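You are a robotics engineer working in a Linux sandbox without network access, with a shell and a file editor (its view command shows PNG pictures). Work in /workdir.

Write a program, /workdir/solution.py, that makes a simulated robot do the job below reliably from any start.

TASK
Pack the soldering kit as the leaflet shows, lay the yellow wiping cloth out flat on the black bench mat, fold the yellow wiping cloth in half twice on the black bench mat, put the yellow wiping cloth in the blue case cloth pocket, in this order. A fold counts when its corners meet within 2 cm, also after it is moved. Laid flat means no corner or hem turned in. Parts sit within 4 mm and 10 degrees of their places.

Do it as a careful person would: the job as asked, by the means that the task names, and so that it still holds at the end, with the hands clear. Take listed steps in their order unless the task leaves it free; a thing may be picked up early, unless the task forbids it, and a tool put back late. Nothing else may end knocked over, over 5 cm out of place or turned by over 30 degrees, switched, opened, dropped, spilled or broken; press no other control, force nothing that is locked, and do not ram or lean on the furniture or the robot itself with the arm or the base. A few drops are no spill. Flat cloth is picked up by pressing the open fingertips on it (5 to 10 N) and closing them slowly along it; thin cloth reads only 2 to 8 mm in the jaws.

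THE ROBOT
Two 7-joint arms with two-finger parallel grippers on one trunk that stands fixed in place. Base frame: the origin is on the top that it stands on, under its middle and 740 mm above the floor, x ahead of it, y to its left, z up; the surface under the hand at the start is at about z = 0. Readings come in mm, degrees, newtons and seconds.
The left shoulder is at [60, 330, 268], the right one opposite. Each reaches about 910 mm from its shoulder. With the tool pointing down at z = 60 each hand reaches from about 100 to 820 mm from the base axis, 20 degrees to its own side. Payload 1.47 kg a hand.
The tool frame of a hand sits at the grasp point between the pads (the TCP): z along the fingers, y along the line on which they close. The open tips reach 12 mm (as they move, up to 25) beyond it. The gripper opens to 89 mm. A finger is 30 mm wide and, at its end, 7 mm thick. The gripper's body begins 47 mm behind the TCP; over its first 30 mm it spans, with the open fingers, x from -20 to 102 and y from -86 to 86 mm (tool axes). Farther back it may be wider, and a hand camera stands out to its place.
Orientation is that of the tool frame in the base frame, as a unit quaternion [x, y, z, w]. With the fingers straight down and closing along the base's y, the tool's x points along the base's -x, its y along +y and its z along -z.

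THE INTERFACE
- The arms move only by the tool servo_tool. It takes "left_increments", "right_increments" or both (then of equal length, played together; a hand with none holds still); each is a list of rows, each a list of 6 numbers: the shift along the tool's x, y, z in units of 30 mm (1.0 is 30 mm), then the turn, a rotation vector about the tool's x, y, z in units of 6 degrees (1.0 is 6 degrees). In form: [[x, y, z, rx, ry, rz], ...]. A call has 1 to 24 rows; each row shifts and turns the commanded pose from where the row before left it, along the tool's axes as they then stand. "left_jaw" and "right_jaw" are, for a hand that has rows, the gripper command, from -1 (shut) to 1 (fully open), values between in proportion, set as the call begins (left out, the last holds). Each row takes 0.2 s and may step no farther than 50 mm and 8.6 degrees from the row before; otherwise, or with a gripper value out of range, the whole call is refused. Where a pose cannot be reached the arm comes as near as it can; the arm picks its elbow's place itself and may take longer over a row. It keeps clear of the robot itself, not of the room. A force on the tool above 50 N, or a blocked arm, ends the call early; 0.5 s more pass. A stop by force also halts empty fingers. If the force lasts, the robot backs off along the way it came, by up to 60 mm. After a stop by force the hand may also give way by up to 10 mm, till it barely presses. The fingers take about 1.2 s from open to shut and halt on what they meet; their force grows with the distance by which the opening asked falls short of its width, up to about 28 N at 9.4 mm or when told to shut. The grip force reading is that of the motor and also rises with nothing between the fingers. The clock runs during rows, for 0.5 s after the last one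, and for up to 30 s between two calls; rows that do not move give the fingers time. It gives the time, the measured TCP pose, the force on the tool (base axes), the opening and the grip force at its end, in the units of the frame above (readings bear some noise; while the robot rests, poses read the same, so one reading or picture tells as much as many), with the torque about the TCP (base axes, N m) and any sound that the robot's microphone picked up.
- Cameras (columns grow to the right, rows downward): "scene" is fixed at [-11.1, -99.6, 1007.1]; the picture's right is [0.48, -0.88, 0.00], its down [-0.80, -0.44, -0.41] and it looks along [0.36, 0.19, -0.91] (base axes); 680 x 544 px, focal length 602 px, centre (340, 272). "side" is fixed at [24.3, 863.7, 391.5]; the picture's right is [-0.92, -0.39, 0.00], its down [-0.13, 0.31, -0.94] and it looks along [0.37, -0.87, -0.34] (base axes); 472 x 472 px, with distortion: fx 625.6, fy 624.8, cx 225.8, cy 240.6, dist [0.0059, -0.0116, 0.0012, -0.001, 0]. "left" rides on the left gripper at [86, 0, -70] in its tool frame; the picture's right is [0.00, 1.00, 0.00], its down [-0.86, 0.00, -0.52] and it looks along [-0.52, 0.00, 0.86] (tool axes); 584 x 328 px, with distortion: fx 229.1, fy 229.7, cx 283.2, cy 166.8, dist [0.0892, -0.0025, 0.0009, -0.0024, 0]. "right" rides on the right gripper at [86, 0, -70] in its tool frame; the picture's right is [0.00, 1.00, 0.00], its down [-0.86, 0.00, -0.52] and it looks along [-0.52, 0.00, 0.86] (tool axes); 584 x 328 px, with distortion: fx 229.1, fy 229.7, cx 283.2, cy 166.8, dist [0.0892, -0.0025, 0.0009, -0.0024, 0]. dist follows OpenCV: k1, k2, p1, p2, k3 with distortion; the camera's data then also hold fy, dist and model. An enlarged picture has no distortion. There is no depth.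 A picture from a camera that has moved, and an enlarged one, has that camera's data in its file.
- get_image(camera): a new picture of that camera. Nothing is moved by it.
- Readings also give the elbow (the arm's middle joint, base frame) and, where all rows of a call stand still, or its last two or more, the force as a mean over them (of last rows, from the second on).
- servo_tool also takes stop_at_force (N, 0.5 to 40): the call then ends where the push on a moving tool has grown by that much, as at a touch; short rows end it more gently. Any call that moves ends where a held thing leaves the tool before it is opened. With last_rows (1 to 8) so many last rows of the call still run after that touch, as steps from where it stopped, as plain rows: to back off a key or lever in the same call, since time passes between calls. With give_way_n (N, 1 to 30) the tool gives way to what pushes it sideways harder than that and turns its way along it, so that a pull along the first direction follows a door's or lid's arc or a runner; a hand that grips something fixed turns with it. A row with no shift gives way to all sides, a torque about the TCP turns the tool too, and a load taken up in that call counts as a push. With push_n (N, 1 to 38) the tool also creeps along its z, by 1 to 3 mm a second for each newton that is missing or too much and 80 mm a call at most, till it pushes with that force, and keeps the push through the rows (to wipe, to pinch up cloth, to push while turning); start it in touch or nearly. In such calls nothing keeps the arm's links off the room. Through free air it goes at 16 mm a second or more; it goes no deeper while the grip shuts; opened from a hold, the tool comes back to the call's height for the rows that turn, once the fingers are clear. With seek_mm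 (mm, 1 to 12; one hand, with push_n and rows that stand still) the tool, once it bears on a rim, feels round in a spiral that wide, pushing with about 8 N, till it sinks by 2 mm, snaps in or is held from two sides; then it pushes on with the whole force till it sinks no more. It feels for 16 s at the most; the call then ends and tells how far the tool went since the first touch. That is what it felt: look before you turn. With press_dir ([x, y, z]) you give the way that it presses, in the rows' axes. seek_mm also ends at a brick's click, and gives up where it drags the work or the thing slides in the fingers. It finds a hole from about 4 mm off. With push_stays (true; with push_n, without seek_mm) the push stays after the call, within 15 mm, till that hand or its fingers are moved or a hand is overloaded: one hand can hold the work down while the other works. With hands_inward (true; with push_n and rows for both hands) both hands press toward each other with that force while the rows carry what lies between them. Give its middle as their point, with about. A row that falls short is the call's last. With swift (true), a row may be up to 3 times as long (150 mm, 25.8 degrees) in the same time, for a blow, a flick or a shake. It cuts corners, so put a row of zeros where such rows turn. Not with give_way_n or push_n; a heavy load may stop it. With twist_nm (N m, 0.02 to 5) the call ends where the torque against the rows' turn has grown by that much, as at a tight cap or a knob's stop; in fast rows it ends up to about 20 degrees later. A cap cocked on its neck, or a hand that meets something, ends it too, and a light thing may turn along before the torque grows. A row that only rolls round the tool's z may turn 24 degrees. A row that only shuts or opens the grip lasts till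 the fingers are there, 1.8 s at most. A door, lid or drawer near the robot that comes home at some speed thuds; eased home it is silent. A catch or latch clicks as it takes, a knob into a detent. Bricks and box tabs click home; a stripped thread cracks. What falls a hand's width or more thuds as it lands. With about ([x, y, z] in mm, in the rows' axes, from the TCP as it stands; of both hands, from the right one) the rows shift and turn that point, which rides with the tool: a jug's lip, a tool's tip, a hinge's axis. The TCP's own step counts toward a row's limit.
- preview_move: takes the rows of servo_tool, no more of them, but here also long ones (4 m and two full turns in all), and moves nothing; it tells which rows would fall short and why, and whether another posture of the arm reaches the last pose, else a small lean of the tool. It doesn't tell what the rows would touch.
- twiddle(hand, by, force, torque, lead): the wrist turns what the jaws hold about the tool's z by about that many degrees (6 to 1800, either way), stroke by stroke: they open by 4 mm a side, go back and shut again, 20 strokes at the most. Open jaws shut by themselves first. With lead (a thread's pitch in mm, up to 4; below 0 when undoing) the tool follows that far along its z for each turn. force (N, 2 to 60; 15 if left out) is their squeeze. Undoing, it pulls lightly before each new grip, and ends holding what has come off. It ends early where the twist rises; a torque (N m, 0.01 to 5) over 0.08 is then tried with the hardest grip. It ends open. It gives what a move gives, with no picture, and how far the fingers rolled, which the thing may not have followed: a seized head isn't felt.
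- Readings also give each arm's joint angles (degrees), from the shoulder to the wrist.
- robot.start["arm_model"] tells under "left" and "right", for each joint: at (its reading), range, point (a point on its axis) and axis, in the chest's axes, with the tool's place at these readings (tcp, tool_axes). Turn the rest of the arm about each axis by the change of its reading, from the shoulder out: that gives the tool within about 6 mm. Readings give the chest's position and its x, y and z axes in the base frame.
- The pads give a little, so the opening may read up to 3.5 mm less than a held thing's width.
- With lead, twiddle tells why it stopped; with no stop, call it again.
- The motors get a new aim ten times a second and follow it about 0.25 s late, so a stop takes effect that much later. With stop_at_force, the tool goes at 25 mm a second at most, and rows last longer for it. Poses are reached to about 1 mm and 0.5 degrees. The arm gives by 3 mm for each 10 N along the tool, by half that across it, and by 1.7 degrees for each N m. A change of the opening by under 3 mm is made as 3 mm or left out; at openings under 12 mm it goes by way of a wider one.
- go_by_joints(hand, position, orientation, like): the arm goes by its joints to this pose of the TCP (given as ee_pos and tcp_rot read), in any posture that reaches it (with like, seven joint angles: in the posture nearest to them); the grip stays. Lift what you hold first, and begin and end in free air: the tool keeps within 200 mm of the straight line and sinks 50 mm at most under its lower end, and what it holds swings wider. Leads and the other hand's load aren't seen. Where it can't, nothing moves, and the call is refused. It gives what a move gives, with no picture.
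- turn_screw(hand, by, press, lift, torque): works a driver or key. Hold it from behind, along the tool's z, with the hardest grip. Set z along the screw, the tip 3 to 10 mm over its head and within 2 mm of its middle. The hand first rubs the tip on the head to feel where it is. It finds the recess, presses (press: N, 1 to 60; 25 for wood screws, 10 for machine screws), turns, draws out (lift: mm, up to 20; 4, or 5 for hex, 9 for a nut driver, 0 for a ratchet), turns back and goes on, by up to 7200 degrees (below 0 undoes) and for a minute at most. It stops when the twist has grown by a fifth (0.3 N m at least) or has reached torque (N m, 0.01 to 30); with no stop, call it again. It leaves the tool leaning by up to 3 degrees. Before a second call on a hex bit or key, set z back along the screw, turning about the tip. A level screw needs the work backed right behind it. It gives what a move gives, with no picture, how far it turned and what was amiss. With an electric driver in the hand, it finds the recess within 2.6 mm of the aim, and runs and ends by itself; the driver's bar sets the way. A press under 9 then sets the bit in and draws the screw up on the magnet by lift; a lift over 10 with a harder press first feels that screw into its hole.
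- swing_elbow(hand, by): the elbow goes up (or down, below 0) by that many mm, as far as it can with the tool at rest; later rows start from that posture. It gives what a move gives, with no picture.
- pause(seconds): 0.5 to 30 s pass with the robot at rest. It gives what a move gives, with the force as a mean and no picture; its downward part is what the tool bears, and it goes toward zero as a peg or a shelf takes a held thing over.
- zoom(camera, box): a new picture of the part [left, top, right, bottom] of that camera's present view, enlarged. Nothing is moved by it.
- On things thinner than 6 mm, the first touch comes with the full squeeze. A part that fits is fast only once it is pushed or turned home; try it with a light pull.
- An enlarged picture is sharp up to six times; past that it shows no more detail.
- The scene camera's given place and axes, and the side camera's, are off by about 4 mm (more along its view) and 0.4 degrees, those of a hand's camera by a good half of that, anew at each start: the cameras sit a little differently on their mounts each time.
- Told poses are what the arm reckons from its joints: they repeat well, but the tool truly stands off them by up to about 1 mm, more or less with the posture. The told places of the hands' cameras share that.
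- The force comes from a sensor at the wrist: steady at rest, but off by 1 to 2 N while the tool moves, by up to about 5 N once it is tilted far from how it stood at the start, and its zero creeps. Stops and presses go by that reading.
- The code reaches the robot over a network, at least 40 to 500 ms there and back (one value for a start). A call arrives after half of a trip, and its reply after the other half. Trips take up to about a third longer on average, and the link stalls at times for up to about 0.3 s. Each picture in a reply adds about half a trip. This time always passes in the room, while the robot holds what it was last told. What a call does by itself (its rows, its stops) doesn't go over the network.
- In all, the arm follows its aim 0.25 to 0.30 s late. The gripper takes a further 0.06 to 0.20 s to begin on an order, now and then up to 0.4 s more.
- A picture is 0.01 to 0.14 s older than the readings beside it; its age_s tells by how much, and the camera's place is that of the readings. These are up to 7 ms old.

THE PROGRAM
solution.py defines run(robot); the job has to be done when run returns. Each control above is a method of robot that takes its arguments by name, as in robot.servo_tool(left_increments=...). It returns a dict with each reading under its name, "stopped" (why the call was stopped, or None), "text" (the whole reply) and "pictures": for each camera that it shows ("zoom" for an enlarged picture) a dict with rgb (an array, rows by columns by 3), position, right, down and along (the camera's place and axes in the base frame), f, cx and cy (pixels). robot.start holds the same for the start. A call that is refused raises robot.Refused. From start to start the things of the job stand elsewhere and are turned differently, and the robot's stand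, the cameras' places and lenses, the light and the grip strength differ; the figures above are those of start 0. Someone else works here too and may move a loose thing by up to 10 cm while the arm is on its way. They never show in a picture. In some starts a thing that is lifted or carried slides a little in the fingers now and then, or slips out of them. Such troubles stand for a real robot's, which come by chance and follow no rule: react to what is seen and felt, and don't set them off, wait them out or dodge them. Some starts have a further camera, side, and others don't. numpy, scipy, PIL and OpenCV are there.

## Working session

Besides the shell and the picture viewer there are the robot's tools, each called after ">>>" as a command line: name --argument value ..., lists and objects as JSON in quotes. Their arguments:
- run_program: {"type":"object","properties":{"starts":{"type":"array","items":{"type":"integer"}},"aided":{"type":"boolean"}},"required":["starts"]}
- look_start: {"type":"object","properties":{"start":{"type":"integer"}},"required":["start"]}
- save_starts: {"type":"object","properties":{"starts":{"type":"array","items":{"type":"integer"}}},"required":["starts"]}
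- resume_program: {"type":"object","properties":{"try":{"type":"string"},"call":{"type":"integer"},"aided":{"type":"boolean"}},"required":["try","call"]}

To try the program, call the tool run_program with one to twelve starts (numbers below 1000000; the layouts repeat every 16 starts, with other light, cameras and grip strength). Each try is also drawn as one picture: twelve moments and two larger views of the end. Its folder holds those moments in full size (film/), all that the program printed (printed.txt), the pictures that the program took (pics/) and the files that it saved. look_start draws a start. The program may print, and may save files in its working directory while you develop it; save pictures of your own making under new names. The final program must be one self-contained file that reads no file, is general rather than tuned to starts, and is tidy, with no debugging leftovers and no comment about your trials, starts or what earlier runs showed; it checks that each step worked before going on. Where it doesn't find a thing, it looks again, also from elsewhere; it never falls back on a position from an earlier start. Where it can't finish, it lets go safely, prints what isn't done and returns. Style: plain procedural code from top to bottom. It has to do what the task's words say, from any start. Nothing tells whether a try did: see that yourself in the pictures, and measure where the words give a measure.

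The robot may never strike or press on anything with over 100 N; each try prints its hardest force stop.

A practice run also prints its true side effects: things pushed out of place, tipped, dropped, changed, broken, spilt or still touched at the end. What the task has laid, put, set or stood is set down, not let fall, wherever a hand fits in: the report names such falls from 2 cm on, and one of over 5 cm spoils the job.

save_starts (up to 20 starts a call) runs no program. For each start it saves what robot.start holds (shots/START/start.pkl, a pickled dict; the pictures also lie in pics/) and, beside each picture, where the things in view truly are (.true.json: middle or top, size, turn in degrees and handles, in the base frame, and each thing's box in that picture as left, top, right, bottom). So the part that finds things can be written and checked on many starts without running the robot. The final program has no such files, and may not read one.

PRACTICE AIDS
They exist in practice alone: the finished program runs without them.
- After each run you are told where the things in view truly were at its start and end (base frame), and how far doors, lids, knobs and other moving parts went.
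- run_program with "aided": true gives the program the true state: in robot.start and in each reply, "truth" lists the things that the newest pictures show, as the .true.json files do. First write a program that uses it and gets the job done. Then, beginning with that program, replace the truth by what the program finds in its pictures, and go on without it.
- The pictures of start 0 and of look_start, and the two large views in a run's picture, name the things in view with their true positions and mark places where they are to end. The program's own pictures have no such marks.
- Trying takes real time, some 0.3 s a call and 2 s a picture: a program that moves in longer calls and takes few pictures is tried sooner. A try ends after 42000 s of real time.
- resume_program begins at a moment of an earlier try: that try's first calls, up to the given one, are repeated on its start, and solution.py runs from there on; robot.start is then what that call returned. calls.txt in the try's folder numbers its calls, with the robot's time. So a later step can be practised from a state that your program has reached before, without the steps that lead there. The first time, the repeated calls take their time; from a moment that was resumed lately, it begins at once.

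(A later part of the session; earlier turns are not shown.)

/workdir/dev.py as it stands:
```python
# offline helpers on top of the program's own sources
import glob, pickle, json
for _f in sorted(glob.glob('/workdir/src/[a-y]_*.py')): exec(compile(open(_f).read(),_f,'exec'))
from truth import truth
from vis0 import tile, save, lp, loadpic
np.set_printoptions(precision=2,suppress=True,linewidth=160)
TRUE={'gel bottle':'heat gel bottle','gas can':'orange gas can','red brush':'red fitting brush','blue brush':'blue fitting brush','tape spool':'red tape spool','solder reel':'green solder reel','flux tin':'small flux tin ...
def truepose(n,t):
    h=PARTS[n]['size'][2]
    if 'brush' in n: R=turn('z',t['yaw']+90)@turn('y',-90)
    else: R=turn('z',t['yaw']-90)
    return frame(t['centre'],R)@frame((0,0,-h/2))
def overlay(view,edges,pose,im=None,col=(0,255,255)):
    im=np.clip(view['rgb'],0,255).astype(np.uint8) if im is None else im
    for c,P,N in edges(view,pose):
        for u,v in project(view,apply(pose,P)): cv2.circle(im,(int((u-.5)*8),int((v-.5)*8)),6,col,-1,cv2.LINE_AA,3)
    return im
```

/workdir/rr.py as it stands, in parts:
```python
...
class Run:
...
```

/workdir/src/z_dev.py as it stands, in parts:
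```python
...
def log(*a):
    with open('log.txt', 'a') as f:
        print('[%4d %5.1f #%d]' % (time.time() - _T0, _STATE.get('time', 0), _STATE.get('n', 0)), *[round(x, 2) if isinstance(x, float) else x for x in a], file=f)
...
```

>>> run_program --starts '[2304,2321,2338,2355,2372,2389,2406,2423,2441,2458,2475,2495]' --aided true

```text
start 2304: the program ran to its end; ended at 652 s after 431 calls; force stops 0; side effects: none; picture: runs/049_start2304/film.png
truly, at the start (base frame, mm): orange gas can middle [416.0, -84.0, 55.0], turned -84.0 degrees; heat gel bottle middle [418.0, 152.0, 40.0], turned -45.0 degrees; red fitting brush middle [262.0, 80.0, 13.0], turned -93.0 degrees; blue fitting brush middle [235.0, 25.0, 13.0], turned -85.0 degrees; small flux tin middle [388.0, 42.0, 18.0], turned 101.0 degrees; green solder reel middle [335.0, 143.0, 23.0], turned 116.0 degrees; red tape spool middle [408.0, -26.0, 14.0], turned -177.0 degrees; brown abrasive block middle [288.0, -53.0, 15.0], turned -81.0 degrees; small olive box middle [221.0, 144.0, 16.0], turned 37.0 degrees; yellow wiping cloth middle [309.0, -221.0, 6.0], its own corners [[175.0, -148.0, 3.0], [167.0, -327.0, 1.0], [441.0, -354.0, 1.0], [446.0, -120.0, 4.0]], 64% lying open; black bench mat top [322.0, 0.0, 2.0], turned 90.0 degrees; blue case cloth pocket top [431.0, 330.0, 4.0], turned 90.0 degrees; blue soldering case middle [345.0, 330.0, 19.0], turned -90.0 degrees; soldering kit leaflet middle [595.0, -10.0, 133.0], turned -90.0 degrees; yellow pipe tail middle [363.0, -386.0, 49.0], turned 90.0 degrees; blue pipe tail middle [311.0, -386.0, 49.0], turned 90.0 degrees
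truly, at the end (base frame, mm): orange gas can middle [315.0, 405.0, 57.0], turned -85.0 degrees; heat gel bottle middle [315.0, 343.0, 42.0], turned -45.0 degrees; red fitting brush middle [315.0, 292.0, 64.0], turned 180.0 degrees; blue fitting brush middle [315.0, 247.0, 64.0], turned -177.0 degrees; small flux tin middle [252.0, 400.0, 20.0], turned 102.0 degrees; green solder reel middle [252.0, 326.0, 25.0], turned 116.0 degrees; red tape spool middle [253.0, 257.0, 16.0], turned -148.0 degrees; brown abrasive block middle [196.0, 379.0, 17.0], turned -91.0 degrees; small olive box middle [196.0, 275.0, 18.0], turned 90.0 degrees; yellow wiping cloth middle [372.0, -5.0, 5.0], its own corners [[299.0, 159.0, 7.0], [321.0, -174.0, 4.0], [317.0, -173.0, 3.0], [310.0, 166.0, 3.0]], 50% lying open; black bench mat top [322.0, 0.0, 2.0], turned 90.0 degrees; blue case cloth pocket top [432.0, 330.0, 4.0], turned 90.0 degrees; manifold leaflet middle [509.0, -670.0, 133.0], turned -90.0 degrees; blue pipe tail middle [311.0, -386.0, 49.0], turned 90.0 degrees; push-fit stop end middle [194.0, -553.0, 15.0], turned 90.0 degrees; yellow pipe tail middle [363.0, -386.0, 49.0], turned 90.0 degrees
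Not done: the cloth is not folded

start 2321: the program ran to its end; ended at 579 s after 394 calls; force stops 0; side effects: none; picture: runs/049_start2321/film.png
truly, at the start (base frame, mm): orange gas can middle [440.0, -15.0, 55.0], turned 139.0 degrees; heat gel bottle middle [247.0, -41.0, 40.0], turned -171.0 degrees; red fitting brush middle [275.0, 75.0, 13.0], turned -90.0 degrees; blue fitting brush middle [287.0, 26.0, 13.0], turned -93.0 degrees; small flux tin middle [424.0, 115.0, 18.0], turned -41.0 degrees; green solder reel middle [227.0, 134.0, 23.0], turned 167.0 degrees; red tape spool middle [327.0, 139.0, 14.0], turned 10.0 degrees; brown abrasive block middle [147.0, 41.0, 15.0], turned 78.0 degrees; small olive box middle [148.0, 140.0, 16.0], turned -98.0 degrees; yellow wiping cloth middle [303.0, -231.0, 9.0], its own corners [[169.0, -156.0, 3.0], [162.0, -336.0, 1.0], [435.0, -362.0, 1.0], [440.0, -127.0, 3.0]], 64% lying open; black bench mat top [322.0, 0.0, 2.0], turned 90.0 degrees; blue case cloth pocket top [431.0, 330.0, 4.0], turned 90.0 degrees; soldering kit leaflet middle [595.0, -10.0, 133.0], turned -90.0 degrees; blue soldering case middle [345.0, 330.0, 19.0], turned -90.0 degrees; yellow pipe tail middle [363.0, -386.0, 49.0], turned 90.0 degrees; blue pipe tail middle [311.0, -386.0, 49.0], turned 90.0 degrees
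truly, at the end (base frame, mm): orange gas can middle [314.0, 405.0, 57.0], turned 135.0 degrees; heat gel bottle middle [315.0, 343.0, 42.0], turned -172.0 degrees; red fitting brush middle [315.0, 292.0, 64.0], turned 179.0 degrees; blue fitting brush middle [314.0, 248.0, 64.0], turned 178.0 degrees; small flux tin middle [252.0, 400.0, 20.0], turned -36.0 degrees; green solder reel middle [252.0, 326.0, 25.0], turned 167.0 degrees; red tape spool middle [252.0, 257.0, 16.0], turned 27.0 degrees; brown abrasive block middle [196.0, 378.0, 17.0], turned 90.0 degrees; small olive box middle [196.0, 276.0, 18.0], turned -89.0 degrees; yellow wiping cloth middle [374.0, 103.0, 10.0], its own corners [[321.0, 187.0, 3.0], [323.0, 196.0, 8.0], [361.0, 179.0, 27.0], [322.0, 165.0, 3.0]], 24% lying open; black bench mat top [322.0, 0.0, 2.0], turned 90.0 degrees; blue case cloth pocket top [431.0, 330.0, 4.0], turned 90.0 degrees; manifold leaflet middle [509.0, -670.0, 133.0], turned -90.0 degrees; new cartridge middle [205.0, 665.0, 30.0], turned 90.0 degrees; blue pipe tail middle [311.0, -386.0, 49.0], turned 90.0 degrees; yellow pipe tail middle [363.0, -386.0, 49.0], turned 90.0 degrees
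Not done: the cloth is not in the pocket

start 2338: the program ran to its end; ended at 615 s after 399 calls; force stops 0; side effects: none; picture: runs/049_start2338/film.png
truly, at the start (base frame, mm): orange gas can middle [353.0, -46.0, 55.0], turned 63.0 degrees; heat gel bottle middle [300.0, 157.0, 40.0], turned 151.0 degrees; red fitting brush middle [269.0, 68.0, 13.0], turned -103.0 degrees; blue fitting brush middle [240.0, -13.0, 13.0], turned -92.0 degrees; small flux tin middle [386.0, 68.0, 18.0], turned -91.0 degrees; green solder reel middle [393.0, 159.0, 23.0], turned 167.0 degrees; red tape spool middle [424.0, -3.0, 14.0], turned -36.0 degrees; brown abrasive block middle [174.0, -62.0, 15.0], turned -7.0 degrees; small olive box middle [197.0, 145.0, 16.0], turned -27.0 degrees; yellow wiping cloth middle [309.0, -221.0, 6.0], its own corners [[175.0, -148.0, 3.0], [167.0, -327.0, 1.0], [441.0, -354.0, 1.0], [446.0, -120.0, 4.0]], 64% lying open; black bench mat top [322.0, 0.0, 2.0], turned 90.0 degrees; blue case cloth pocket top [431.0, 330.0, 4.0], turned 90.0 degrees; blue soldering case middle [345.0, 330.0, 19.0], turned -90.0 degrees; soldering kit leaflet middle [595.0, -10.0, 133.0], turned -90.0 degrees; yellow pipe tail middle [363.0, -386.0, 49.0], turned 90.0 degrees; blue pipe tail middle [311.0, -386.0, 49.0], turned 90.0 degrees
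truly, at the end (base frame, mm): orange gas can middle [315.0, 404.0, 57.0], turned 65.0 degrees; heat gel bottle middle [315.0, 343.0, 42.0], turned 150.0 degrees; red fitting brush middle [315.0, 291.0, 64.0], turned -177.0 degrees; blue fitting brush middle [314.0, 248.0, 64.0], turned -177.0 degrees; small flux tin middle [252.0, 401.0, 20.0], turned -91.0 degrees; green solder reel middle [253.0, 326.0, 25.0], turned 167.0 degrees; red tape spool middle [254.0, 257.0, 16.0], turned -37.0 degrees; brown abrasive block middle [195.0, 379.0, 17.0], turned -90.0 degrees; small olive box middle [195.0, 276.0, 18.0], turned -90.0 degrees; yellow wiping cloth middle [377.0, 98.0, 8.0], its own corners [[332.0, 195.0, 1.0], [326.0, 191.0, 6.0], [321.0, 180.0, 6.0], [326.0, 166.0, 3.0]], 27% lying open; black bench mat top [322.0, 0.0, 2.0], turned 90.0 degrees; blue case cloth pocket top [431.0, 330.0, 4.0], turned 90.0 degrees; manifold leaflet middle [509.0, -670.0, 133.0], turned -90.0 degrees; new cartridge middle [205.0, 665.0, 30.0], turned 90.0 degrees; pressure reducer leaflet middle [469.0, 805.0, 133.0], turned -90.0 degrees; blue pipe tail middle [311.0, -386.0, 49.0], turned 90.0 degrees
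Not done: the cloth is not in the pocket

start 2355: the program ran to its end; ended at 858 s after 512 calls; force stops 0; side effects: none; picture: runs/049_start2355/film.png
truly, at the start (base frame, mm): orange gas can middle [390.0, 126.0, 55.0], turned 40.0 degrees; heat gel bottle middle [376.0, 191.0, 40.0], turned 178.0 degrees; red fitting brush middle [274.0, 161.0, 13.0], turned -105.0 degrees; blue fitting brush middle [270.0, 102.0, 13.0], turned -94.0 degrees; small flux tin middle [361.0, 23.0, 18.0], turned -59.0 degrees; green solder reel middle [417.0, 265.0, 23.0], turned 90.0 degrees; red tape spool middle [172.0, 187.0, 14.0], turned -177.0 degrees; brown abrasive block middle [213.0, 31.0, 15.0], turned -50.0 degrees; small olive box middle [217.0, 251.0, 16.0], turned -154.0 degrees; yellow wiping cloth middle [257.0, -123.0, 10.0], its own corners [[124.0, -45.0, 1.0], [117.0, -227.0, 1.0], [390.0, -250.0, 1.0], [392.0, -16.0, 3.0]], 64% lying open; black bench mat top [322.0, 100.0, 2.0], turned 90.0 degrees; blue case cloth pocket top [431.0, 430.0, 4.0], turned 90.0 degrees; soldering kit leaflet middle [595.0, 90.0, 133.0], turned -90.0 degrees; yellow pipe tail middle [363.0, -286.0, 49.0], turned 90.0 degrees; blue soldering case middle [345.0, 430.0, 19.0], turned -90.0 degrees; blue pipe tail middle [311.0, -286.0, 49.0], turned 90.0 degrees
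truly, at the end (base frame, mm): orange gas can middle [315.0, 504.0, 57.0], turned 40.0 degrees; heat gel bottle middle [315.0, 443.0, 42.0], turned 175.0 degrees; red fitting brush middle [314.0, 392.0, 64.0], turned -180.0 degrees; blue fitting brush middle [315.0, 348.0, 64.0], turned 180.0 degrees; small flux tin middle [253.0, 500.0, 20.0], turned -58.0 degrees; green solder reel middle [251.0, 426.0, 25.0], turned 90.0 degrees; red tape spool middle [253.0, 357.0, 16.0], turned -131.0 degrees; brown abrasive block middle [195.0, 478.0, 17.0], turned -90.0 degrees; small olive box middle [196.0, 375.0, 18.0], turned -90.0 degrees; yellow wiping cloth middle [371.0, 96.0, 5.0], its own corners [[301.0, 263.0, 7.0], [314.0, -71.0, 17.0], [314.0, -72.0, 8.0], [312.0, 266.0, 3.0]], 50% lying open; black bench mat top [322.0, 100.0, 2.0], turned 90.0 degrees; blue case cloth pocket top [431.0, 430.0, 4.0], turned 90.0 degrees; manifold leaflet middle [509.0, -570.0, 133.0], turned -90.0 degrees; push-fit stop end middle [194.0, -559.0, 15.0], turned 90.0 degrees; yellow valve handle middle [188.0, -610.0, 10.0], turned -99.0 degrees; push-fit stop end middle [182.0, -506.0, 15.0], turned 90.0 degrees
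Not done: the cloth is not folded

start 2372: the program ran to its end; ended at 786 s after 507 calls; force stops 0; side effects: none; picture: runs/049_start2372/film.png
truly, at the start (base frame, mm): orange gas can middle [437.0, 115.0, 55.0], turned 47.0 degrees; heat gel bottle middle [234.0, 137.0, 40.0], turned 13.0 degrees; red fitting brush middle [278.0, 68.0, 13.0], turned -98.0 degrees; blue fitting brush middle [273.0, 4.0, 13.0], turned -80.0 degrees; small flux tin middle [424.0, -73.0, 18.0], turned 137.0 degrees; green solder reel middle [349.0, 143.0, 23.0], turned -91.0 degrees; red tape spool middle [253.0, -90.0, 14.0], turned -122.0 degrees; brown abrasive block middle [158.0, 26.0, 15.0], turned -56.0 degrees; small olive box middle [383.0, 38.0, 16.0], turned 100.0 degrees; yellow wiping cloth middle [309.0, -221.0, 6.0], its own corners [[175.0, -148.0, 3.0], [168.0, -327.0, 1.0], [441.0, -354.0, 1.0], [446.0, -119.0, 4.0]], 64% lying open; black bench mat top [322.0, 0.0, 2.0], turned 90.0 degrees; blue case cloth pocket top [431.0, 330.0, 4.0], turned 90.0 degrees; soldering kit leaflet middle [595.0, -10.0, 133.0], turned -90.0 degrees; yellow pipe tail middle [363.0, -386.0, 49.0], turned 90.0 degrees; blue pipe tail middle [311.0, -386.0, 49.0], turned 90.0 degrees; blue soldering case middle [345.0, 330.0, 19.0], turned -90.0 degrees
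truly, at the end (base frame, mm): orange gas can middle [315.0, 405.0, 57.0], turned 48.0 degrees; heat gel bottle middle [315.0, 343.0, 42.0], turned 14.0 degrees; red fitting brush middle [314.0, 292.0, 64.0], turned -178.0 degrees; blue fitting brush middle [315.0, 248.0, 64.0], turned -46.0 degrees; small flux tin middle [252.0, 400.0, 20.0], turned 136.0 degrees; green solder reel middle [252.0, 326.0, 25.0], turned -91.0 degrees; red tape spool middle [253.0, 257.0, 16.0], turned -122.0 degrees; brown abrasive block middle [195.0, 379.0, 17.0], turned -90.0 degrees; small olive box middle [196.0, 276.0, 18.0], turned 90.0 degrees; yellow wiping cloth middle [373.0, 120.0, 8.0], its own corners [[311.0, 206.0, 1.0], [307.0, 201.0, 5.0], [303.0, 194.0, 10.0], [329.0, 206.0, 1.0]], 27% lying open; black bench mat top [322.0, 0.0, 2.0], turned 90.0 degrees; blue case cloth pocket top [431.0, 330.0, 4.0], turned 90.0 degrees; manifold leaflet middle [509.0, -670.0, 133.0], turned -90.0 degrees; push-fit stop end middle [194.0, -553.0, 15.0], turned 90.0 degrees; blue pipe tail middle [311.0, -386.0, 49.0], turned 90.0 degrees; yellow pipe tail middle [363.0, -386.0, 49.0], turned 90.0 degrees
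Not done: the cloth is not in the pocket

start 2389: the program ran to its end; ended at 578 s after 379 calls; force stops 0; side effects: none; picture: runs/049_start2389/film.png
truly, at the start (base frame, mm): orange gas can middle [144.0, -132.0, 54.0], turned -35.0 degrees; heat gel bottle middle [379.0, -120.0, 40.0], turned -20.0 degrees; red fitting brush middle [277.0, -82.0, 13.0], turned -87.0 degrees; blue fitting brush middle [264.0, -140.0, 13.0], turned -89.0 degrees; small flux tin middle [361.0, -231.0, 18.0], turned -56.0 degrees; green solder reel middle [396.0, -12.0, 23.0], turned 59.0 degrees; red tape spool middle [308.0, -8.0, 14.0], turned 142.0 degrees; brown abrasive block middle [266.0, -235.0, 15.0], turned 95.0 degrees; small olive box middle [193.0, 25.0, 16.0], turned -14.0 degrees; yellow wiping cloth middle [296.0, -385.0, 9.0], its own corners [[164.0, -305.0, 3.0], [154.0, -486.0, 1.0], [426.0, -516.0, 1.0], [434.0, -282.0, 3.0]], 64% lying open; black bench mat top [323.0, -150.0, 2.0], turned 90.0 degrees; blue case cloth pocket top [431.0, 180.0, 4.0], turned 90.0 degrees; yellow pipe tail middle [363.0, -536.0, 49.0], turned 90.0 degrees; blue pipe tail middle [311.0, -536.0, 49.0], turned 90.0 degrees; red pipe tail middle [259.0, -536.0, 49.0], turned 90.0 degrees; white pipe liner middle [363.0, -584.0, 17.0], turned 90.0 degrees
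truly, at the end (base frame, mm): orange gas can middle [315.0, 253.0, 57.0], turned -34.0 degrees; heat gel bottle middle [316.0, 193.0, 42.0], turned -19.0 degrees; red fitting brush middle [314.0, 142.0, 64.0], turned 177.0 degrees; blue fitting brush middle [314.0, 98.0, 64.0], turned 178.0 degrees; small flux tin middle [254.0, 251.0, 20.0], turned -58.0 degrees; green solder reel middle [254.0, 177.0, 25.0], turned 59.0 degrees; red tape spool middle [252.0, 106.0, 16.0], turned 156.0 degrees; brown abrasive block middle [197.0, 229.0, 17.0], turned 90.0 degrees; small olive box middle [196.0, 125.0, 18.0], turned -90.0 degrees; yellow wiping cloth middle [432.0, 155.0, 12.0], its own corners [[360.0, 213.0, 5.0], [367.0, 258.0, 5.0], [365.0, 243.0, 7.0], [343.0, 152.0, 16.0]], 29% lying open; black bench mat top [323.0, -150.0, 2.0], turned 90.0 degrees; blue case cloth pocket top [431.0, 180.0, 4.0], turned 90.0 degrees; pressure reducer leaflet middle [469.0, 655.0, 133.0], turned -90.0 degrees; blue pipe tail middle [311.0, -536.0, 49.0], turned 90.0 degrees; yellow pipe tail middle [363.0, -536.0, 49.0], turned 90.0 degrees; red pipe tail middle [259.0, -536.0, 49.0], turned 90.0 degrees

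start 2406: the program ran to its end; ended at 915 s after 463 calls; force stops 0; side effects: none; picture: runs/049_start2406/film.png
truly, at the start (base frame, mm): orange gas can middle [426.0, -42.0, 55.0], turned -14.0 degrees; heat gel bottle middle [400.0, 42.0, 40.0], turned 58.0 degrees; red fitting brush middle [299.0, 78.0, 13.0], turned -91.0 degrees; blue fitting brush middle [295.0, 28.0, 13.0], turned -90.0 degrees; small flux tin middle [338.0, -61.0, 18.0], turned -90.0 degrees; green solder reel middle [388.0, 146.0, 23.0], turned -134.0 degrees; red tape spool middle [233.0, -70.0, 14.0], turned 8.0 degrees; brown abrasive block middle [169.0, -12.0, 15.0], turned 106.0 degrees; small olive box middle [293.0, 140.0, 16.0], turned -148.0 degrees; yellow wiping cloth middle [309.0, -221.0, 6.0], its own corners [[175.0, -148.0, 3.0], [168.0, -327.0, 1.0], [441.0, -354.0, 1.0], [446.0, -119.0, 4.0]], 64% lying open; black bench mat top [322.0, 0.0, 2.0], turned 90.0 degrees; blue case cloth pocket top [431.0, 330.0, 4.0], turned 90.0 degrees; yellow pipe tail middle [363.0, -386.0, 49.0], turned 90.0 degrees; soldering kit leaflet middle [595.0, -10.0, 133.0], turned -90.0 degrees; blue soldering case middle [345.0, 330.0, 19.0], turned -90.0 degrees; blue pipe tail middle [311.0, -386.0, 49.0], turned 90.0 degrees
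truly, at the end (base frame, mm): orange gas can middle [314.0, 404.0, 57.0], turned -12.0 degrees; heat gel bottle middle [314.0, 343.0, 42.0], turned 59.0 degrees; red fitting brush middle [314.0, 292.0, 64.0], turned -176.0 degrees; blue fitting brush middle [314.0, 249.0, 64.0], turned -178.0 degrees; small flux tin middle [252.0, 400.0, 20.0], turned -90.0 degrees; green solder reel middle [252.0, 326.0, 25.0], turned -134.0 degrees; red tape spool middle [253.0, 257.0, 16.0], turned 9.0 degrees; brown abrasive block middle [195.0, 378.0, 17.0], turned 91.0 degrees; small olive box middle [195.0, 275.0, 18.0], turned -89.0 degrees; yellow wiping cloth middle [368.0, 100.0, 7.0], its own corners [[307.0, 181.0, 3.0], [307.0, 192.0, 3.0], [310.0, 182.0, 7.0], [314.0, 167.0, 3.0]], 27% lying open; black bench mat top [322.0, 0.0, 2.0], turned 90.0 degrees; blue case cloth pocket top [431.0, 330.0, 4.0], turned 90.0 degrees; manifold leaflet middle [509.0, -670.0, 133.0], turned -90.0 degrees; new cartridge middle [205.0, 665.0, 30.0], turned 90.0 degrees; blue pipe tail middle [311.0, -386.0, 49.0], turned 90.0 degrees; pressure reducer leaflet middle [468.0, 805.0, 133.0], turned -90.0 degrees
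Not done: the cloth is not in the pocket

start 2423: the program ran to its end; ended at 573 s after 396 calls; force stops 0; side effects: none; picture: runs/049_start2423/film.png
truly, at the start (base frame, mm): orange gas can middle [412.0, 37.0, 55.0], turned 143.0 degrees; heat gel bottle middle [316.0, 139.0, 40.0], turned -6.0 degrees; red fitting brush middle [275.0, 75.0, 13.0], turned -90.0 degrees; blue fitting brush middle [299.0, 27.0, 13.0], turned -87.0 degrees; small flux tin middle [343.0, -44.0, 18.0], turned 78.0 degrees; green solder reel middle [194.0, 127.0, 23.0], turned 86.0 degrees; red tape spool middle [417.0, 113.0, 14.0], turned -161.0 degrees; brown abrasive block middle [213.0, -64.0, 15.0], turned -103.0 degrees; small olive box middle [252.0, 148.0, 16.0], turned -88.0 degrees; yellow wiping cloth middle [321.0, -236.0, 10.0], its own corners [[188.0, -158.0, 3.0], [180.0, -338.0, 1.0], [453.0, -365.0, 1.0], [459.0, -132.0, 3.0]], 64% lying open; black bench mat top [322.0, 0.0, 2.0], turned 90.0 degrees; blue case cloth pocket top [431.0, 330.0, 4.0], turned 90.0 degrees; soldering kit leaflet middle [595.0, -10.0, 133.0], turned -90.0 degrees; yellow pipe tail middle [363.0, -386.0, 49.0], turned 90.0 degrees; blue pipe tail middle [311.0, -386.0, 49.0], turned 90.0 degrees; blue soldering case middle [345.0, 330.0, 19.0], turned -90.0 degrees
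truly, at the end (base frame, mm): orange gas can middle [314.0, 405.0, 57.0], turned 144.0 degrees; heat gel bottle middle [315.0, 344.0, 42.0], turned -6.0 degrees; red fitting brush middle [316.0, 292.0, 64.0], turned -178.0 degrees; blue fitting brush middle [314.0, 248.0, 64.0], turned -178.0 degrees; small flux tin middle [253.0, 400.0, 20.0], turned 80.0 degrees; green solder reel middle [252.0, 326.0, 25.0], turned 86.0 degrees; red tape spool middle [252.0, 258.0, 16.0], turned -163.0 degrees; brown abrasive block middle [197.0, 378.0, 17.0], turned -90.0 degrees; small olive box middle [197.0, 275.0, 18.0], turned -90.0 degrees; yellow wiping cloth middle [427.0, 308.0, 12.0], its own corners [[367.0, 398.0, 5.0], [360.0, 399.0, 5.0], [363.0, 394.0, 8.0], [344.0, 324.0, 5.0]], 28% lying open; black bench mat top [322.0, 0.0, 2.0], turned 90.0 degrees; blue case cloth pocket top [431.0, 330.0, 4.0], turned 90.0 degrees; manifold leaflet middle [509.0, -670.0, 133.0], turned -90.0 degrees; new cartridge middle [205.0, 665.0, 30.0], turned 90.0 degrees; blue pipe tail middle [311.0, -386.0, 49.0], turned 90.0 degrees; yellow pipe tail middle [363.0, -386.0, 49.0], turned 90.0 degrees

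start 2441: the program ran to its end; ended at 671 s after 444 calls; force stops 0; side effects: none; picture: runs/049_start2441/film.png
truly, at the start (base frame, mm): orange gas can middle [422.0, 76.0, 55.0], turned -108.0 degrees; heat gel bottle middle [442.0, 143.0, 40.0], turned -30.0 degrees; red fitting brush middle [272.0, 73.0, 13.0], turned -88.0 degrees; blue fitting brush middle [283.0, 17.0, 13.0], turned -102.0 degrees; small flux tin middle [434.0, -56.0, 18.0], turned -84.0 degrees; green solder reel middle [345.0, 158.0, 23.0], turned -143.0 degrees; red tape spool middle [342.0, -101.0, 14.0], turned 2.0 degrees; brown abrasive block middle [157.0, -32.0, 15.0], turned 14.0 degrees; small olive box middle [204.0, 136.0, 16.0], turned -97.0 degrees; yellow wiping cloth middle [309.0, -221.0, 6.0], its own corners [[175.0, -148.0, 3.0], [167.0, -327.0, 1.0], [441.0, -354.0, 1.0], [446.0, -120.0, 4.0]], 64% lying open; black bench mat top [322.0, 0.0, 2.0], turned 90.0 degrees; blue case cloth pocket top [431.0, 330.0, 4.0], turned 90.0 degrees; soldering kit leaflet middle [595.0, -10.0, 133.0], turned -90.0 degrees; blue soldering case middle [345.0, 330.0, 19.0], turned -90.0 degrees; yellow pipe tail middle [363.0, -386.0, 49.0], turned 90.0 degrees; blue pipe tail middle [311.0, -386.0, 49.0], turned 90.0 degrees
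truly, at the end (base frame, mm): orange gas can middle [315.0, 405.0, 57.0], turned -109.0 degrees; heat gel bottle middle [315.0, 343.0, 42.0], turned -29.0 degrees; red fitting brush middle [315.0, 292.0, 64.0], turned 180.0 degrees; blue fitting brush middle [315.0, 248.0, 64.0], turned -179.0 degrees; small flux tin middle [255.0, 400.0, 20.0], turned -83.0 degrees; green solder reel middle [253.0, 326.0, 25.0], turned -142.0 degrees; red tape spool middle [254.0, 258.0, 16.0], turned 3.0 degrees; brown abrasive block middle [196.0, 378.0, 17.0], turned 90.0 degrees; small olive box middle [195.0, 276.0, 18.0], turned -90.0 degrees; yellow wiping cloth middle [369.0, -17.0, 6.0], its own corners [[291.0, 142.0, 7.0], [322.0, -187.0, 5.0], [312.0, -180.0, 4.0], [320.0, 150.0, 3.0]], 49% lying open; black bench mat top [322.0, 0.0, 2.0], turned 90.0 degrees; blue case cloth pocket top [431.0, 330.0, 4.0], turned 90.0 degrees; manifold leaflet middle [509.0, -670.0, 133.0], turned -90.0 degrees; blue pipe tail middle [311.0, -386.0, 49.0], turned 90.0 degrees; pressure reducer leaflet middle [469.0, 805.0, 133.0], turned -90.0 degrees; yellow pipe tail middle [363.0, -386.0, 49.0], turned 90.0 degrees
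Not done: the cloth is not folded

start 2458: the program ran to its end; ended at 828 s after 457 calls; force stops 0; side effects: none; picture: runs/049_start2458/film.png
truly, at the start (base frame, mm): orange gas can middle [400.0, 23.0, 55.0], turned 100.0 degrees; heat gel bottle middle [413.0, 119.0, 40.0], turned 48.0 degrees; red fitting brush middle [272.0, 64.0, 13.0], turned -105.0 degrees; blue fitting brush middle [273.0, -33.0, 13.0], turned -107.0 degrees; small flux tin middle [423.0, -58.0, 18.0], turned -27.0 degrees; green solder reel middle [290.0, 146.0, 23.0], turned 38.0 degrees; red tape spool middle [149.0, 45.0, 14.0], turned -128.0 degrees; brown abrasive block middle [146.0, -36.0, 15.0], turned 162.0 degrees; small olive box middle [182.0, 160.0, 16.0], turned 69.0 degrees; yellow wiping cloth middle [309.0, -221.0, 6.0], its own corners [[175.0, -148.0, 3.0], [168.0, -327.0, 1.0], [441.0, -354.0, 1.0], [446.0, -119.0, 4.0]], 64% lying open; black bench mat top [322.0, 0.0, 2.0], turned 90.0 degrees; blue case cloth pocket top [431.0, 330.0, 4.0], turned 90.0 degrees; blue soldering case middle [345.0, 330.0, 19.0], turned -90.0 degrees; soldering kit leaflet middle [595.0, -10.0, 133.0], turned -90.0 degrees; yellow pipe tail middle [363.0, -386.0, 49.0], turned 90.0 degrees; blue pipe tail middle [311.0, -386.0, 49.0], turned 90.0 degrees
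truly, at the end (base frame, mm): orange gas can middle [314.0, 405.0, 57.0], turned 100.0 degrees; heat gel bottle middle [315.0, 343.0, 42.0], turned 48.0 degrees; red fitting brush middle [315.0, 293.0, 64.0], turned -178.0 degrees; blue fitting brush middle [315.0, 248.0, 64.0], turned -178.0 degrees; small flux tin middle [252.0, 400.0, 20.0], turned -29.0 degrees; green solder reel middle [253.0, 326.0, 25.0], turned 38.0 degrees; red tape spool middle [254.0, 257.0, 16.0], turned -131.0 degrees; brown abrasive block middle [196.0, 378.0, 17.0], turned 91.0 degrees; small olive box middle [195.0, 275.0, 18.0], turned 91.0 degrees; yellow wiping cloth middle [371.0, -5.0, 5.0], its own corners [[297.0, 160.0, 5.0], [318.0, -173.0, 12.0], [316.0, -171.0, 7.0], [310.0, 166.0, 3.0]], 50% lying open; black bench mat top [322.0, 0.0, 2.0], turned 90.0 degrees; blue case cloth pocket top [431.0, 330.0, 4.0], turned 90.0 degrees; manifold leaflet middle [509.0, -670.0, 133.0], turned -90.0 degrees; new cartridge middle [205.0, 665.0, 30.0], turned 90.0 degrees; pressure reducer leaflet middle [468.0, 805.0, 133.0], turned -90.0 degrees; blue pipe tail middle [311.0, -386.0, 49.0], turned 90.0 degrees
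Not done: the cloth is not folded

start 2475: the program ran to its end; ended at 506 s after 268 calls; force stops 0; side effects: none; picture: runs/049_start2475/film.png
truly, at the start (base frame, mm): orange gas can middle [417.0, -236.0, 55.0], turned -126.0 degrees; heat gel bottle middle [177.0, -150.0, 40.0], turned 168.0 degrees; red fitting brush middle [275.0, -120.0, 13.0], turned -89.0 degrees; blue fitting brush middle [278.0, -178.0, 13.0], turned -83.0 degrees; small flux tin middle [385.0, -163.0, 18.0], turned 90.0 degrees; green solder reel middle [430.0, -90.0, 23.0], turned 159.0 degrees; red tape spool middle [346.0, -257.0, 14.0], turned 71.0 degrees; brown abrasive block middle [208.0, -238.0, 15.0], turned 170.0 degrees; small olive box middle [268.0, -49.0, 16.0], turned -135.0 degrees; yellow wiping cloth middle [309.0, -421.0, 6.0], its own corners [[175.0, -348.0, 3.0], [167.0, -527.0, 1.0], [441.0, -554.0, 1.0], [446.0, -320.0, 4.0]], 64% lying open; black bench mat top [322.0, -200.0, 2.0], turned 90.0 degrees; blue case cloth pocket top [431.0, 130.0, 4.0], turned 90.0 degrees; soldering kit leaflet middle [595.0, -210.0, 133.0], turned -90.0 degrees; yellow pipe tail middle [363.0, -586.0, 49.0], turned 90.0 degrees; blue pipe tail middle [311.0, -586.0, 49.0], turned 90.0 degrees; red pipe tail middle [259.0, -586.0, 49.0], turned 90.0 degrees
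truly, at the end (base frame, mm): orange gas can middle [443.0, -149.0, 22.0], turned 123.0 degrees; heat gel bottle middle [315.0, 143.0, 42.0], turned 168.0 degrees; red fitting brush middle [277.0, -111.0, 13.0], turned -90.0 degrees; blue fitting brush middle [263.0, -170.0, 13.0], turned -90.0 degrees; small flux tin middle [281.0, -290.0, 18.0], turned 90.0 degrees; green solder reel middle [382.0, -79.0, 23.0], turned 160.0 degrees; red tape spool middle [369.0, -261.0, 14.0], turned 72.0 degrees; brown abrasive block middle [208.0, -238.0, 15.0], turned 170.0 degrees; small olive box middle [268.0, -49.0, 16.0], turned -135.0 degrees; yellow wiping cloth middle [309.0, -421.0, 6.0], its own corners [[175.0, -348.0, 3.0], [167.0, -527.0, 1.0], [441.0, -554.0, 1.0], [446.0, -320.0, 4.0]], 64% lying open; black bench mat top [322.0, -200.0, 2.0], turned 90.0 degrees; blue case cloth pocket top [432.0, 130.0, 4.0], turned 90.0 degrees; pressure reducer leaflet middle [469.0, 605.0, 133.0], turned -90.0 degrees; blue pipe tail middle [311.0, -586.0, 49.0], turned 90.0 degrees; yellow pipe tail middle [363.0, -586.0, 49.0], turned 90.0 degrees; red pipe tail middle [259.0, -586.0, 49.0], turned 90.0 degrees
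Not done: the gas can is not packed

start 2495: the program ran to its end; ended at 963 s after 551 calls; force stops 0; side effects: none; picture: runs/049_start2495/film.png
truly, at the start (base frame, mm): orange gas can middle [439.0, -145.0, 55.0], turned 21.0 degrees; heat gel bottle middle [458.0, 14.0, 40.0], turned 153.0 degrees; red fitting brush middle [272.0, -26.0, 13.0], turned -97.0 degrees; blue fitting brush middle [237.0, -79.0, 13.0], turned -85.0 degrees; small flux tin middle [353.0, -159.0, 18.0], turned -89.0 degrees; green solder reel middle [388.0, -37.0, 23.0], turned -59.0 degrees; red tape spool middle [203.0, 37.0, 14.0], turned -10.0 degrees; brown abrasive block middle [301.0, 50.0, 15.0], turned -175.0 degrees; small olive box middle [260.0, -192.0, 16.0], turned -12.0 degrees; yellow wiping cloth middle [309.0, -321.0, 6.0], its own corners [[175.0, -248.0, 3.0], [168.0, -427.0, 1.0], [441.0, -454.0, 1.0], [446.0, -219.0, 4.0]], 64% lying open; black bench mat top [323.0, -100.0, 2.0], turned 90.0 degrees; blue case cloth pocket top [431.0, 230.0, 4.0], turned 90.0 degrees; soldering kit leaflet middle [595.0, -110.0, 133.0], turned -90.0 degrees; yellow pipe tail middle [363.0, -486.0, 49.0], turned 90.0 degrees; blue pipe tail middle [311.0, -486.0, 49.0], turned 90.0 degrees; red pipe tail middle [259.0, -486.0, 49.0], turned 90.0 degrees
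truly, at the end (base frame, mm): orange gas can middle [315.0, 304.0, 57.0], turned 22.0 degrees; heat gel bottle middle [315.0, 244.0, 42.0], turned 154.0 degrees; red fitting brush middle [315.0, 191.0, 64.0], turned 176.0 degrees; blue fitting brush middle [315.0, 148.0, 64.0], turned 179.0 degrees; small flux tin middle [252.0, 299.0, 20.0], turned -90.0 degrees; green solder reel middle [253.0, 227.0, 25.0], turned -59.0 degrees; red tape spool middle [252.0, 157.0, 16.0], turned 3.0 degrees; brown abrasive block middle [196.0, 278.0, 17.0], turned -90.0 degrees; small olive box middle [197.0, 175.0, 18.0], turned -90.0 degrees; yellow wiping cloth middle [425.0, 222.0, 9.0], its own corners [[355.0, 298.0, 6.0], [357.0, 305.0, 11.0], [349.0, 291.0, 16.0], [361.0, 295.0, 5.0]], 26% lying open; black bench mat top [323.0, -100.0, 2.0], turned 90.0 degrees; blue case cloth pocket top [431.0, 230.0, 4.0], turned 90.0 degrees; pressure reducer leaflet middle [468.0, 705.0, 133.0], turned -90.0 degrees; blue pipe tail middle [311.0, -486.0, 49.0], turned 90.0 degrees; yellow pipe tail middle [363.0, -486.0, 49.0], turned 90.0 degrees; red pipe tail middle [259.0, -486.0, 49.0], turned 90.0 degrees
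```

```bash
cd /workdir; cat > cl5.sh <<'E'
#!/bin/sh
# compact cloth log from fold 1 on: cl5.sh RUN starts
r=$1; shift
for s in "$@"; do python3 - $r $s <<'P'
import sys,re,numpy as np
L=open('/workdir/runs/%s_start%s/log.txt'%tuple(sys.argv[1:3])).read().split('\n')
v=eval(L[0].split(' V ')[1]); F=[k for k,l in enumerate(L) if 'FOLDED' in l]
out=[]
for l in L[F[0]-1:] if F else []:
    t=l.split('] ',1)[-1].strip()
    if t.startswith('cloth'):
        c=np.array(eval(t.split(' T ')[1].rsplit(' ',1)[0])) if ' T ' in t else None
        out.append('\n   '+('' if c is None else ' '.join('%s(%d %d %d)'%(n,*p) for n,p in zip('ABCD',c))))
    elif t.startswith('length'): out.append('g%.0f r%.0f'%tuple(map(float,t.split()[-2:])))
    elif t.startswith('pinched'): out.append('o'+re.search(r'\(([\d.]+)',t).group(1))
    elif t.startswith('shut') and '(0.' in t: out.append('empty')
    elif t.startswith('behind'): out.append('b%.1f'%np.mean([float(x) for x in re.search(r'\[([^\]]*)\]',t).group(1).split()]))
    elif t.startswith('held'): out.append('last'+re.search(r'\[[^\]]*\]',t).group(0))
    elif t.startswith('stroke'): out.append('s'+t.split()[1])
    elif t.startswith('STOP'): out.append('stop:'+('left' if 'held thing' in t else 'FORCE'))
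    elif t.startswith(('OFF','TOO','NOT','Trace')): out.append(t[:50])
    elif t.startswith(('FOLDED','STOWED')): out.append(t.split()[0])
print(sys.argv[2],{k:v[k] for k in __import__('os').environ.get('K','reach2').split(',')},' '.join(out))
P
done
E
chmod +x cl5.sh; K=reach2,along4,reach4,W4,high ./cl5.sh 049 2304 2321 2338 2355 2372 2389 2406 2423 2441 2458 2495
```

```text
2304 {'reach2': 30, 'along4': 66, 'reach4': 44, 'W4': 30, 'high': 0} 
   A(-18 171 7) B(-15 -164 11) C(-12 -169 9) D(-14 168 3) FOLDED g0 r30 o6.5 s0 
   A(-21 164 7) B(-11 -172 8) C(-7 -172 6) D(-14 167 3) g2 r34 stop:left o9.6 s0 
   A(-22 162 7) B(-9 -171 5) C(-10 -171 3) D(-14 167 3) g5 r35 o10.8 s0 
   A(-22 162 7) B(-8 -172 5) C(-8 -172 3) D(-14 167 3) g3 r41 o9.6 s0 
   A(-25 160 7) B(-4 -173 4) C(-8 -172 3) D(-14 167 3) g8 r28 o10.3 s0 
   A(-25 160 7) B(-3 -173 4) C(-7 -172 3) D(-14 167 3) FOLDED NOT DONE the cloth is not folded
2321 {'reach2': 38, 'along4': 66, 'reach4': 36, 'W4': 30, 'high': 8} 
   A(-3 172 8) B(-4 -160 5) C(25 -166 3) D(-3 165 3) FOLDED g0 r38 o5.2 b0.3 last[ 64.4 137.8] s30 
   A(-7 172 6) B(-2 178 9) C(52 152 21) D(-3 165 3) FOLDED o7.2 b0.6 s20 
   A(-1 187 3) B(1 196 8) C(39 179 27) D(0 165 3) NOT DONE the cloth is not in the pocket
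2338 {'reach2': 46, 'along4': 66, 'reach4': 44, 'W4': 42, 'high': 0} 
   A(3 182 7) B(-19 -153 12) C(-13 -169 11) D(0 169 3) FOLDED g0 r46 stop:left o8.1 s0 
   A(-1 176 7) B(-17 -158 12) C(-9 -168 10) D(0 169 3) g16 r28 stop:left o3.1 b0.0 last[ 48.2 135.8] s22 
   A(-2 177 4) B(-8 176 6) C(4 172 11) D(0 169 3) FOLDED o4.7 b1.0 s20 
   A(9 195 1) B(3 191 6) C(-2 180 6) D(3 166 3) NOT DONE the cloth is not in the pocket
2355 {'reach2': 30, 'along4': 80, 'reach4': 36, 'W4': 42, 'high': 8} 
   A(-14 171 7) B(-16 -165 11) C(-12 -172 10) D(-10 165 3) FOLDED g0 r30 o5.9 b0.6 s0 
   A(-19 163 8) B(-11 -173 15) C(-7 -174 10) D(-10 164 3) g9 r28 o10.4 s0 
   A(-20 161 8) B(-10 -172 19) C(-8 -174 9) D(-10 164 3) g6 r34 stop:left o7.6 s0 
   A(-20 161 7) B(-7 -174 15) C(-4 -174 6) D(-10 164 3) g12 r32 o7.6 s0 
   A(-21 161 7) B(-8 -173 18) C(-6 -175 7) D(-10 164 3) g13 r28 o8.5 s0 
   A(-21 161 7) B(-8 -173 17) C(-8 -174 8) D(-10 164 3) FOLDED NOT DONE the cloth is not folded
2372 {'reach2': 38, 'along4': 80, 'reach4': 44, 'W4': 30, 'high': 0} 
   A(-14 174 8) B(-16 -160 13) C(-11 -171 11) D(-5 168 3) FOLDED g0 r38 o10.5 s0 
   A(-15 171 8) B(-13 -163 13) C(-7 -170 10) D(-5 168 3) g8 r28 o9.1 s0 
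   A(-18 167 9) B(-10 -166 16) C(-9 -170 10) D(-5 168 3) g7 r33 o8.8 s0 
   A(-18 167 9) B(-10 -167 13) C(-10 -170 9) D(-5 168 3) g11 r33 stop:left o2.8 b0.5 last[ 44.7 128.4] s30 
   A(-19 168 5) B(-20 170 7) C(-20 163 12) D(-5 168 3) FOLDED o5.9 b0.7 s20 
   A(-16 186 3) B(-18 182 5) C(-22 174 15) D(3 187 3) o5.6 b0.9 s18 
   A(-12 206 1) B(-16 201 5) C(-20 194 10) D(6 206 1) NOT DONE the cloth is not in the pocket
2389 {'reach2': 46, 'along4': 80, 'reach4': 44, 'W4': 30, 'high': 8} 
   A(-12 171 9) B(-18 -162 12) C(-14 -172 10) D(-8 167 3) FOLDED g0 r46 o3.2 b0.1 last[ 57.3 130.2] s30 
   A(-15 168 6) B(-5 187 3) C(10 172 15) D(-8 167 3) FOLDED o4.8 b0.1 s30 
   A(38 363 5) B(45 408 5) C(43 393 7) D(21 302 16) STOWED
2406 {'reach2': 30, 'along4': 66, 'reach4': 30, 'W4': 30, 'high': 8} 
   A(-15 174 5) B(-17 -161 11) C(-13 -172 10) D(-10 166 3) FOLDED g0 r30 o2.3 s0 
   A(-16 172 5) B(-16 -163 15) C(-13 -169 14) D(-10 166 3) g7 r29 o3.2 b0.0 last[ 33.5 140.6] s30 
   A(-20 170 3) B(-21 185 3) C(-12 174 8) D(-10 166 3) FOLDED o3.2 s4 
   A(-17 180 3) B(-17 191 3) C(-14 181 7) D(-10 166 3) NOT DONE the cloth is not in the pocket
2423 {'reach2': 38, 'along4': 66, 'reach4': 44, 'W4': 42, 'high': 8} 
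   A(-16 173 7) B(-13 -158 12) C(-10 -170 11) D(-13 166 3) FOLDED g0 r38 o5.6 b0.4 last[ 53.7 139.4] s20 
   A(-16 174 4) B(-15 174 6) C(-9 171 11) D(-13 166 3) FOLDED o8.0 b0.9 s20 
   A(-5 180 3) B(-12 182 3) C(-5 182 8) D(-8 161 3) o8.0 b0.4 s20 
   A(43 399 5) B(36 400 5) C(39 395 8) D(20 325 5) STOWED
2441 {'reach2': 34, 'along4': 80, 'reach4': 36, 'W4': 30, 'high': 0} 
   A(-15 170 3) B(-15 -157 12) C(-11 -169 10) D(11 158 3) FOLDED g0 r34 o6.0 s0 
   A(-18 164 3) B(-10 -165 11) C(-9 -169 10) D(8 156 3) g9 r28 o10.0 s0 
   A(-21 161 3) B(-8 -166 23) C(-11 -169 9) D(8 155 3) g6 r34 stop:left o10.4 s0 
   A(-21 161 3) B(-8 -169 15) C(-10 -170 7) D(8 155 3) g12 r32 o3.6 b0.8 s0 
   A(-26 152 3) B(-5 -178 11) C(-10 -174 6) D(5 153 3) g14 r28 o3.6 b1.0 s0 
   A(-31 143 7) B(0 -186 5) C(-10 -179 4) D(-2 151 3) FOLDED NOT DONE the cloth is not folded
2458 {'reach2': 34, 'along4': 66, 'reach4': 36, 'W4': 42, 'high': 0} 
   A(-18 171 6) B(-15 -164 11) C(-12 -173 9) D(-14 165 3) FOLDED g0 r34 o7.6 s0 
   A(-27 159 5) B(-10 -174 9) C(-7 -174 7) D(-14 165 3) g9 r28 o10.6 s0 
   A(-27 159 5) B(-6 -174 14) C(-8 -173 9) D(-14 165 3) g10 r30 o9.9 s0 
   A(-27 159 5) B(-6 -174 13) C(-8 -173 7) D(-14 165 3) g11 r33 o9.9 s0 
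   A(-27 159 5) B(-6 -174 13) C(-9 -172 7) D(-14 165 3) g15 r28 o8.2 s0 
   A(-27 159 5) B(-6 -174 12) C(-8 -172 7) D(-14 165 3) FOLDED NOT DONE the cloth is not folded
2495 {'reach2': 34, 'along4': 66, 'reach4': 52, 'W4': 30, 'high': 0} 
   A(-14 170 8) B(-15 -165 11) C(-11 -172 9) D(-11 167 3) FOLDED g0 r34 o4.4 b0.5 s0 
   A(-16 166 9) B(-10 -169 11) C(-9 -171 8) D(-11 167 3) g14 r28 o4.4 b0.7 s0 
   A(-18 163 8) B(-10 -169 9) C(-10 -170 5) D(-11 167 3) g7 r33 o10.0 s0 
   A(-18 163 8) B(-6 -171 8) C(-11 -170 3) D(-11 167 3) g19 r28 stop:left o3.6 b0.4 last[ 42.  121.5] s30 
   A(-19 165 8) B(-14 170 18) C(-20 152 19) D(-11 167 3) FOLDED o7.2 b1.0 s20 
   A(-12 176 3) B(-10 185 7) C(-20 168 23) D(-2 177 3) o7.2 b0.4 s30 
   A(34 397 6) B(36 404 11) C(28 390 16) D(40 394 5) STOWED
```

```bash
cd /workdir && cat > t62.py <<'E'
# hand pictures at log keys, cropped round the fingers: t62.py RUN key camera starts...
from rr import *
import sys
run,key,cam=sys.argv[1:4]; tiles=[]
for s in sys.argv[4:]:
    r=Run('%s_start%s'%(run,s))
    for n,t in [(n,t) for n,t in r.log if t.strip().startswith(key)]:
        c,f=r.pics[n]
        if c!=cam: continue
        im=cv2.imread(f+'.png'); o=[t for m,t in r.log if 'pinched' in t and m<=n][-1]
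        im=cv2.resize(im[40:300,153:413],(310,310),interpolation=cv2.INTER_CUBIC)
        im=(255*(im/255.)**.8).astype(np.uint8)
        b=' b%.1f'%np.mean([float(x) for x in re.search(r'\[([^\]]*)\]',t).group(1).split()]) if key=='behind' else ''
        cv2.putText(im,s+' '+re.search(r'\(([\d.]+)',o).group(1)+b,(3,14),0,.55,(255,255,255),2); tiles.append(im)
while len(tiles)%5: tiles.append(0*tiles[0])
cv2.imwrite('v/m.png',np.vstack([np.hstack(tiles[i:i+5]) for i in range(0,len(tiles),5)]))
E
python3 t62.py 049 behind left 2321 2338 2372 2389 2423 2495; grep -h behind runs/049_start{2321,2338,2372,2389,2423,2495}/log.txt | cut -d']' -f2- | cut -c1-130 | awk '{print}' | grep -v xx | sed 's/behind//' | head -20
```

```text
    [0.1 0.2 0.2 0.3 0.4 0.4 0.4] T [[-6, 169, 8], [13, -138, 66], [38, -150, 44], [-3, 165, 3]] 0.4
    [0.  0.  0.4 0.7 1.  1.  1. ] T [[13, 178, 48], [10, 141, 92], [50, 137, 79], [3, 165, 3]] 0.2
    [0. 0. 0. 0. 0. 0. 0.] T [[-1, 176, 7], [-16, -112, 88], [12, -120, 85], [0, 169, 3]] 0.44
    [0.8 0.9 1.  1.  1.  1.  1. ] T [[10, 163, 65], [12, 165, 69], [5, 154, 78], [3, 166, 3]] 0.23
    [0.2 0.3 0.4 0.5 0.6 0.6 0.7] T [[-19, 166, 8], [-10, -101, 93], [4, -138, 74], [-5, 168, 3]] 0.43
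    [0.1 0.5 0.7 0.9 1.  1.  1. ] T [[-9, 162, 65], [-13, 161, 72], [-23, 119, 84], [7, 159, 61]] 0.2
    [0.7 0.8 0.9 1.  1.  1.  1. ] T [[-10, 169, 84], [-14, 166, 83], [-20, 132, 90], [17, 180, 64]] 0.2
    [0.  0.  0.  0.  0.  0.2 0.3] T [[-14, 167, 9], [1, -129, 85], [21, -122, 84], [-8, 167, 3]] 0.43
    [0.  0.  0.  0.  0.  0.2 0.3] T [[-17, 155, 33], [15, 173, 48], [-11, 138, 71], [-7, 166, 3]] 0.22
    [0.  0.  0.2 0.4 0.5 0.7 0.8] T [[-16, 173, 7], [-1, -127, 81], [14, -141, 69], [-13, 166, 3]] 0.44
    [0.6 0.8 0.9 1.  1.  1.  1. ] T [[-2, 164, 56], [2, 166, 59], [7, 131, 100], [-8, 161, 3]] 0.23
    [0.  0.  0.  0.4 0.8 0.9 1. ] T [[5, 179, 51], [3, 182, 52], [2, 171, 73], [-11, 163, 3]] 0.22
    [0.1 0.3 0.4 0.5 0.7 0.8 1. ] T [[-15, 166, 9], [4, -142, 75], [4, -142, 71], [-11, 167, 3]] 0.44
    [0.3 0.6 0.7 0.8 0.9 0.9 1. ] T [[-18, 163, 8], [5, -133, 70], [3, -134, 62], [-11, 167, 3]] 0.44
    [0.  0.1 0.3 0.5 0.6 0.6 0.7] T [[-18, 163, 8], [1, -127, 73], [-3, -130, 65], [-11, 167, 3]] 0.43
    [1. 1. 1. 1. 1. 1. 1.] T [[-12, 140, 74], [-5, 149, 78], [-21, 107, 94], [1, 142, 67]] 0.18
    [0.2 0.3 0.4 0.4 0.5 0.6 0.7] T [[-4, 176, 56], [-1, 177, 71], [-13, 160, 74], [8, 176, 46]] 0.19
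```

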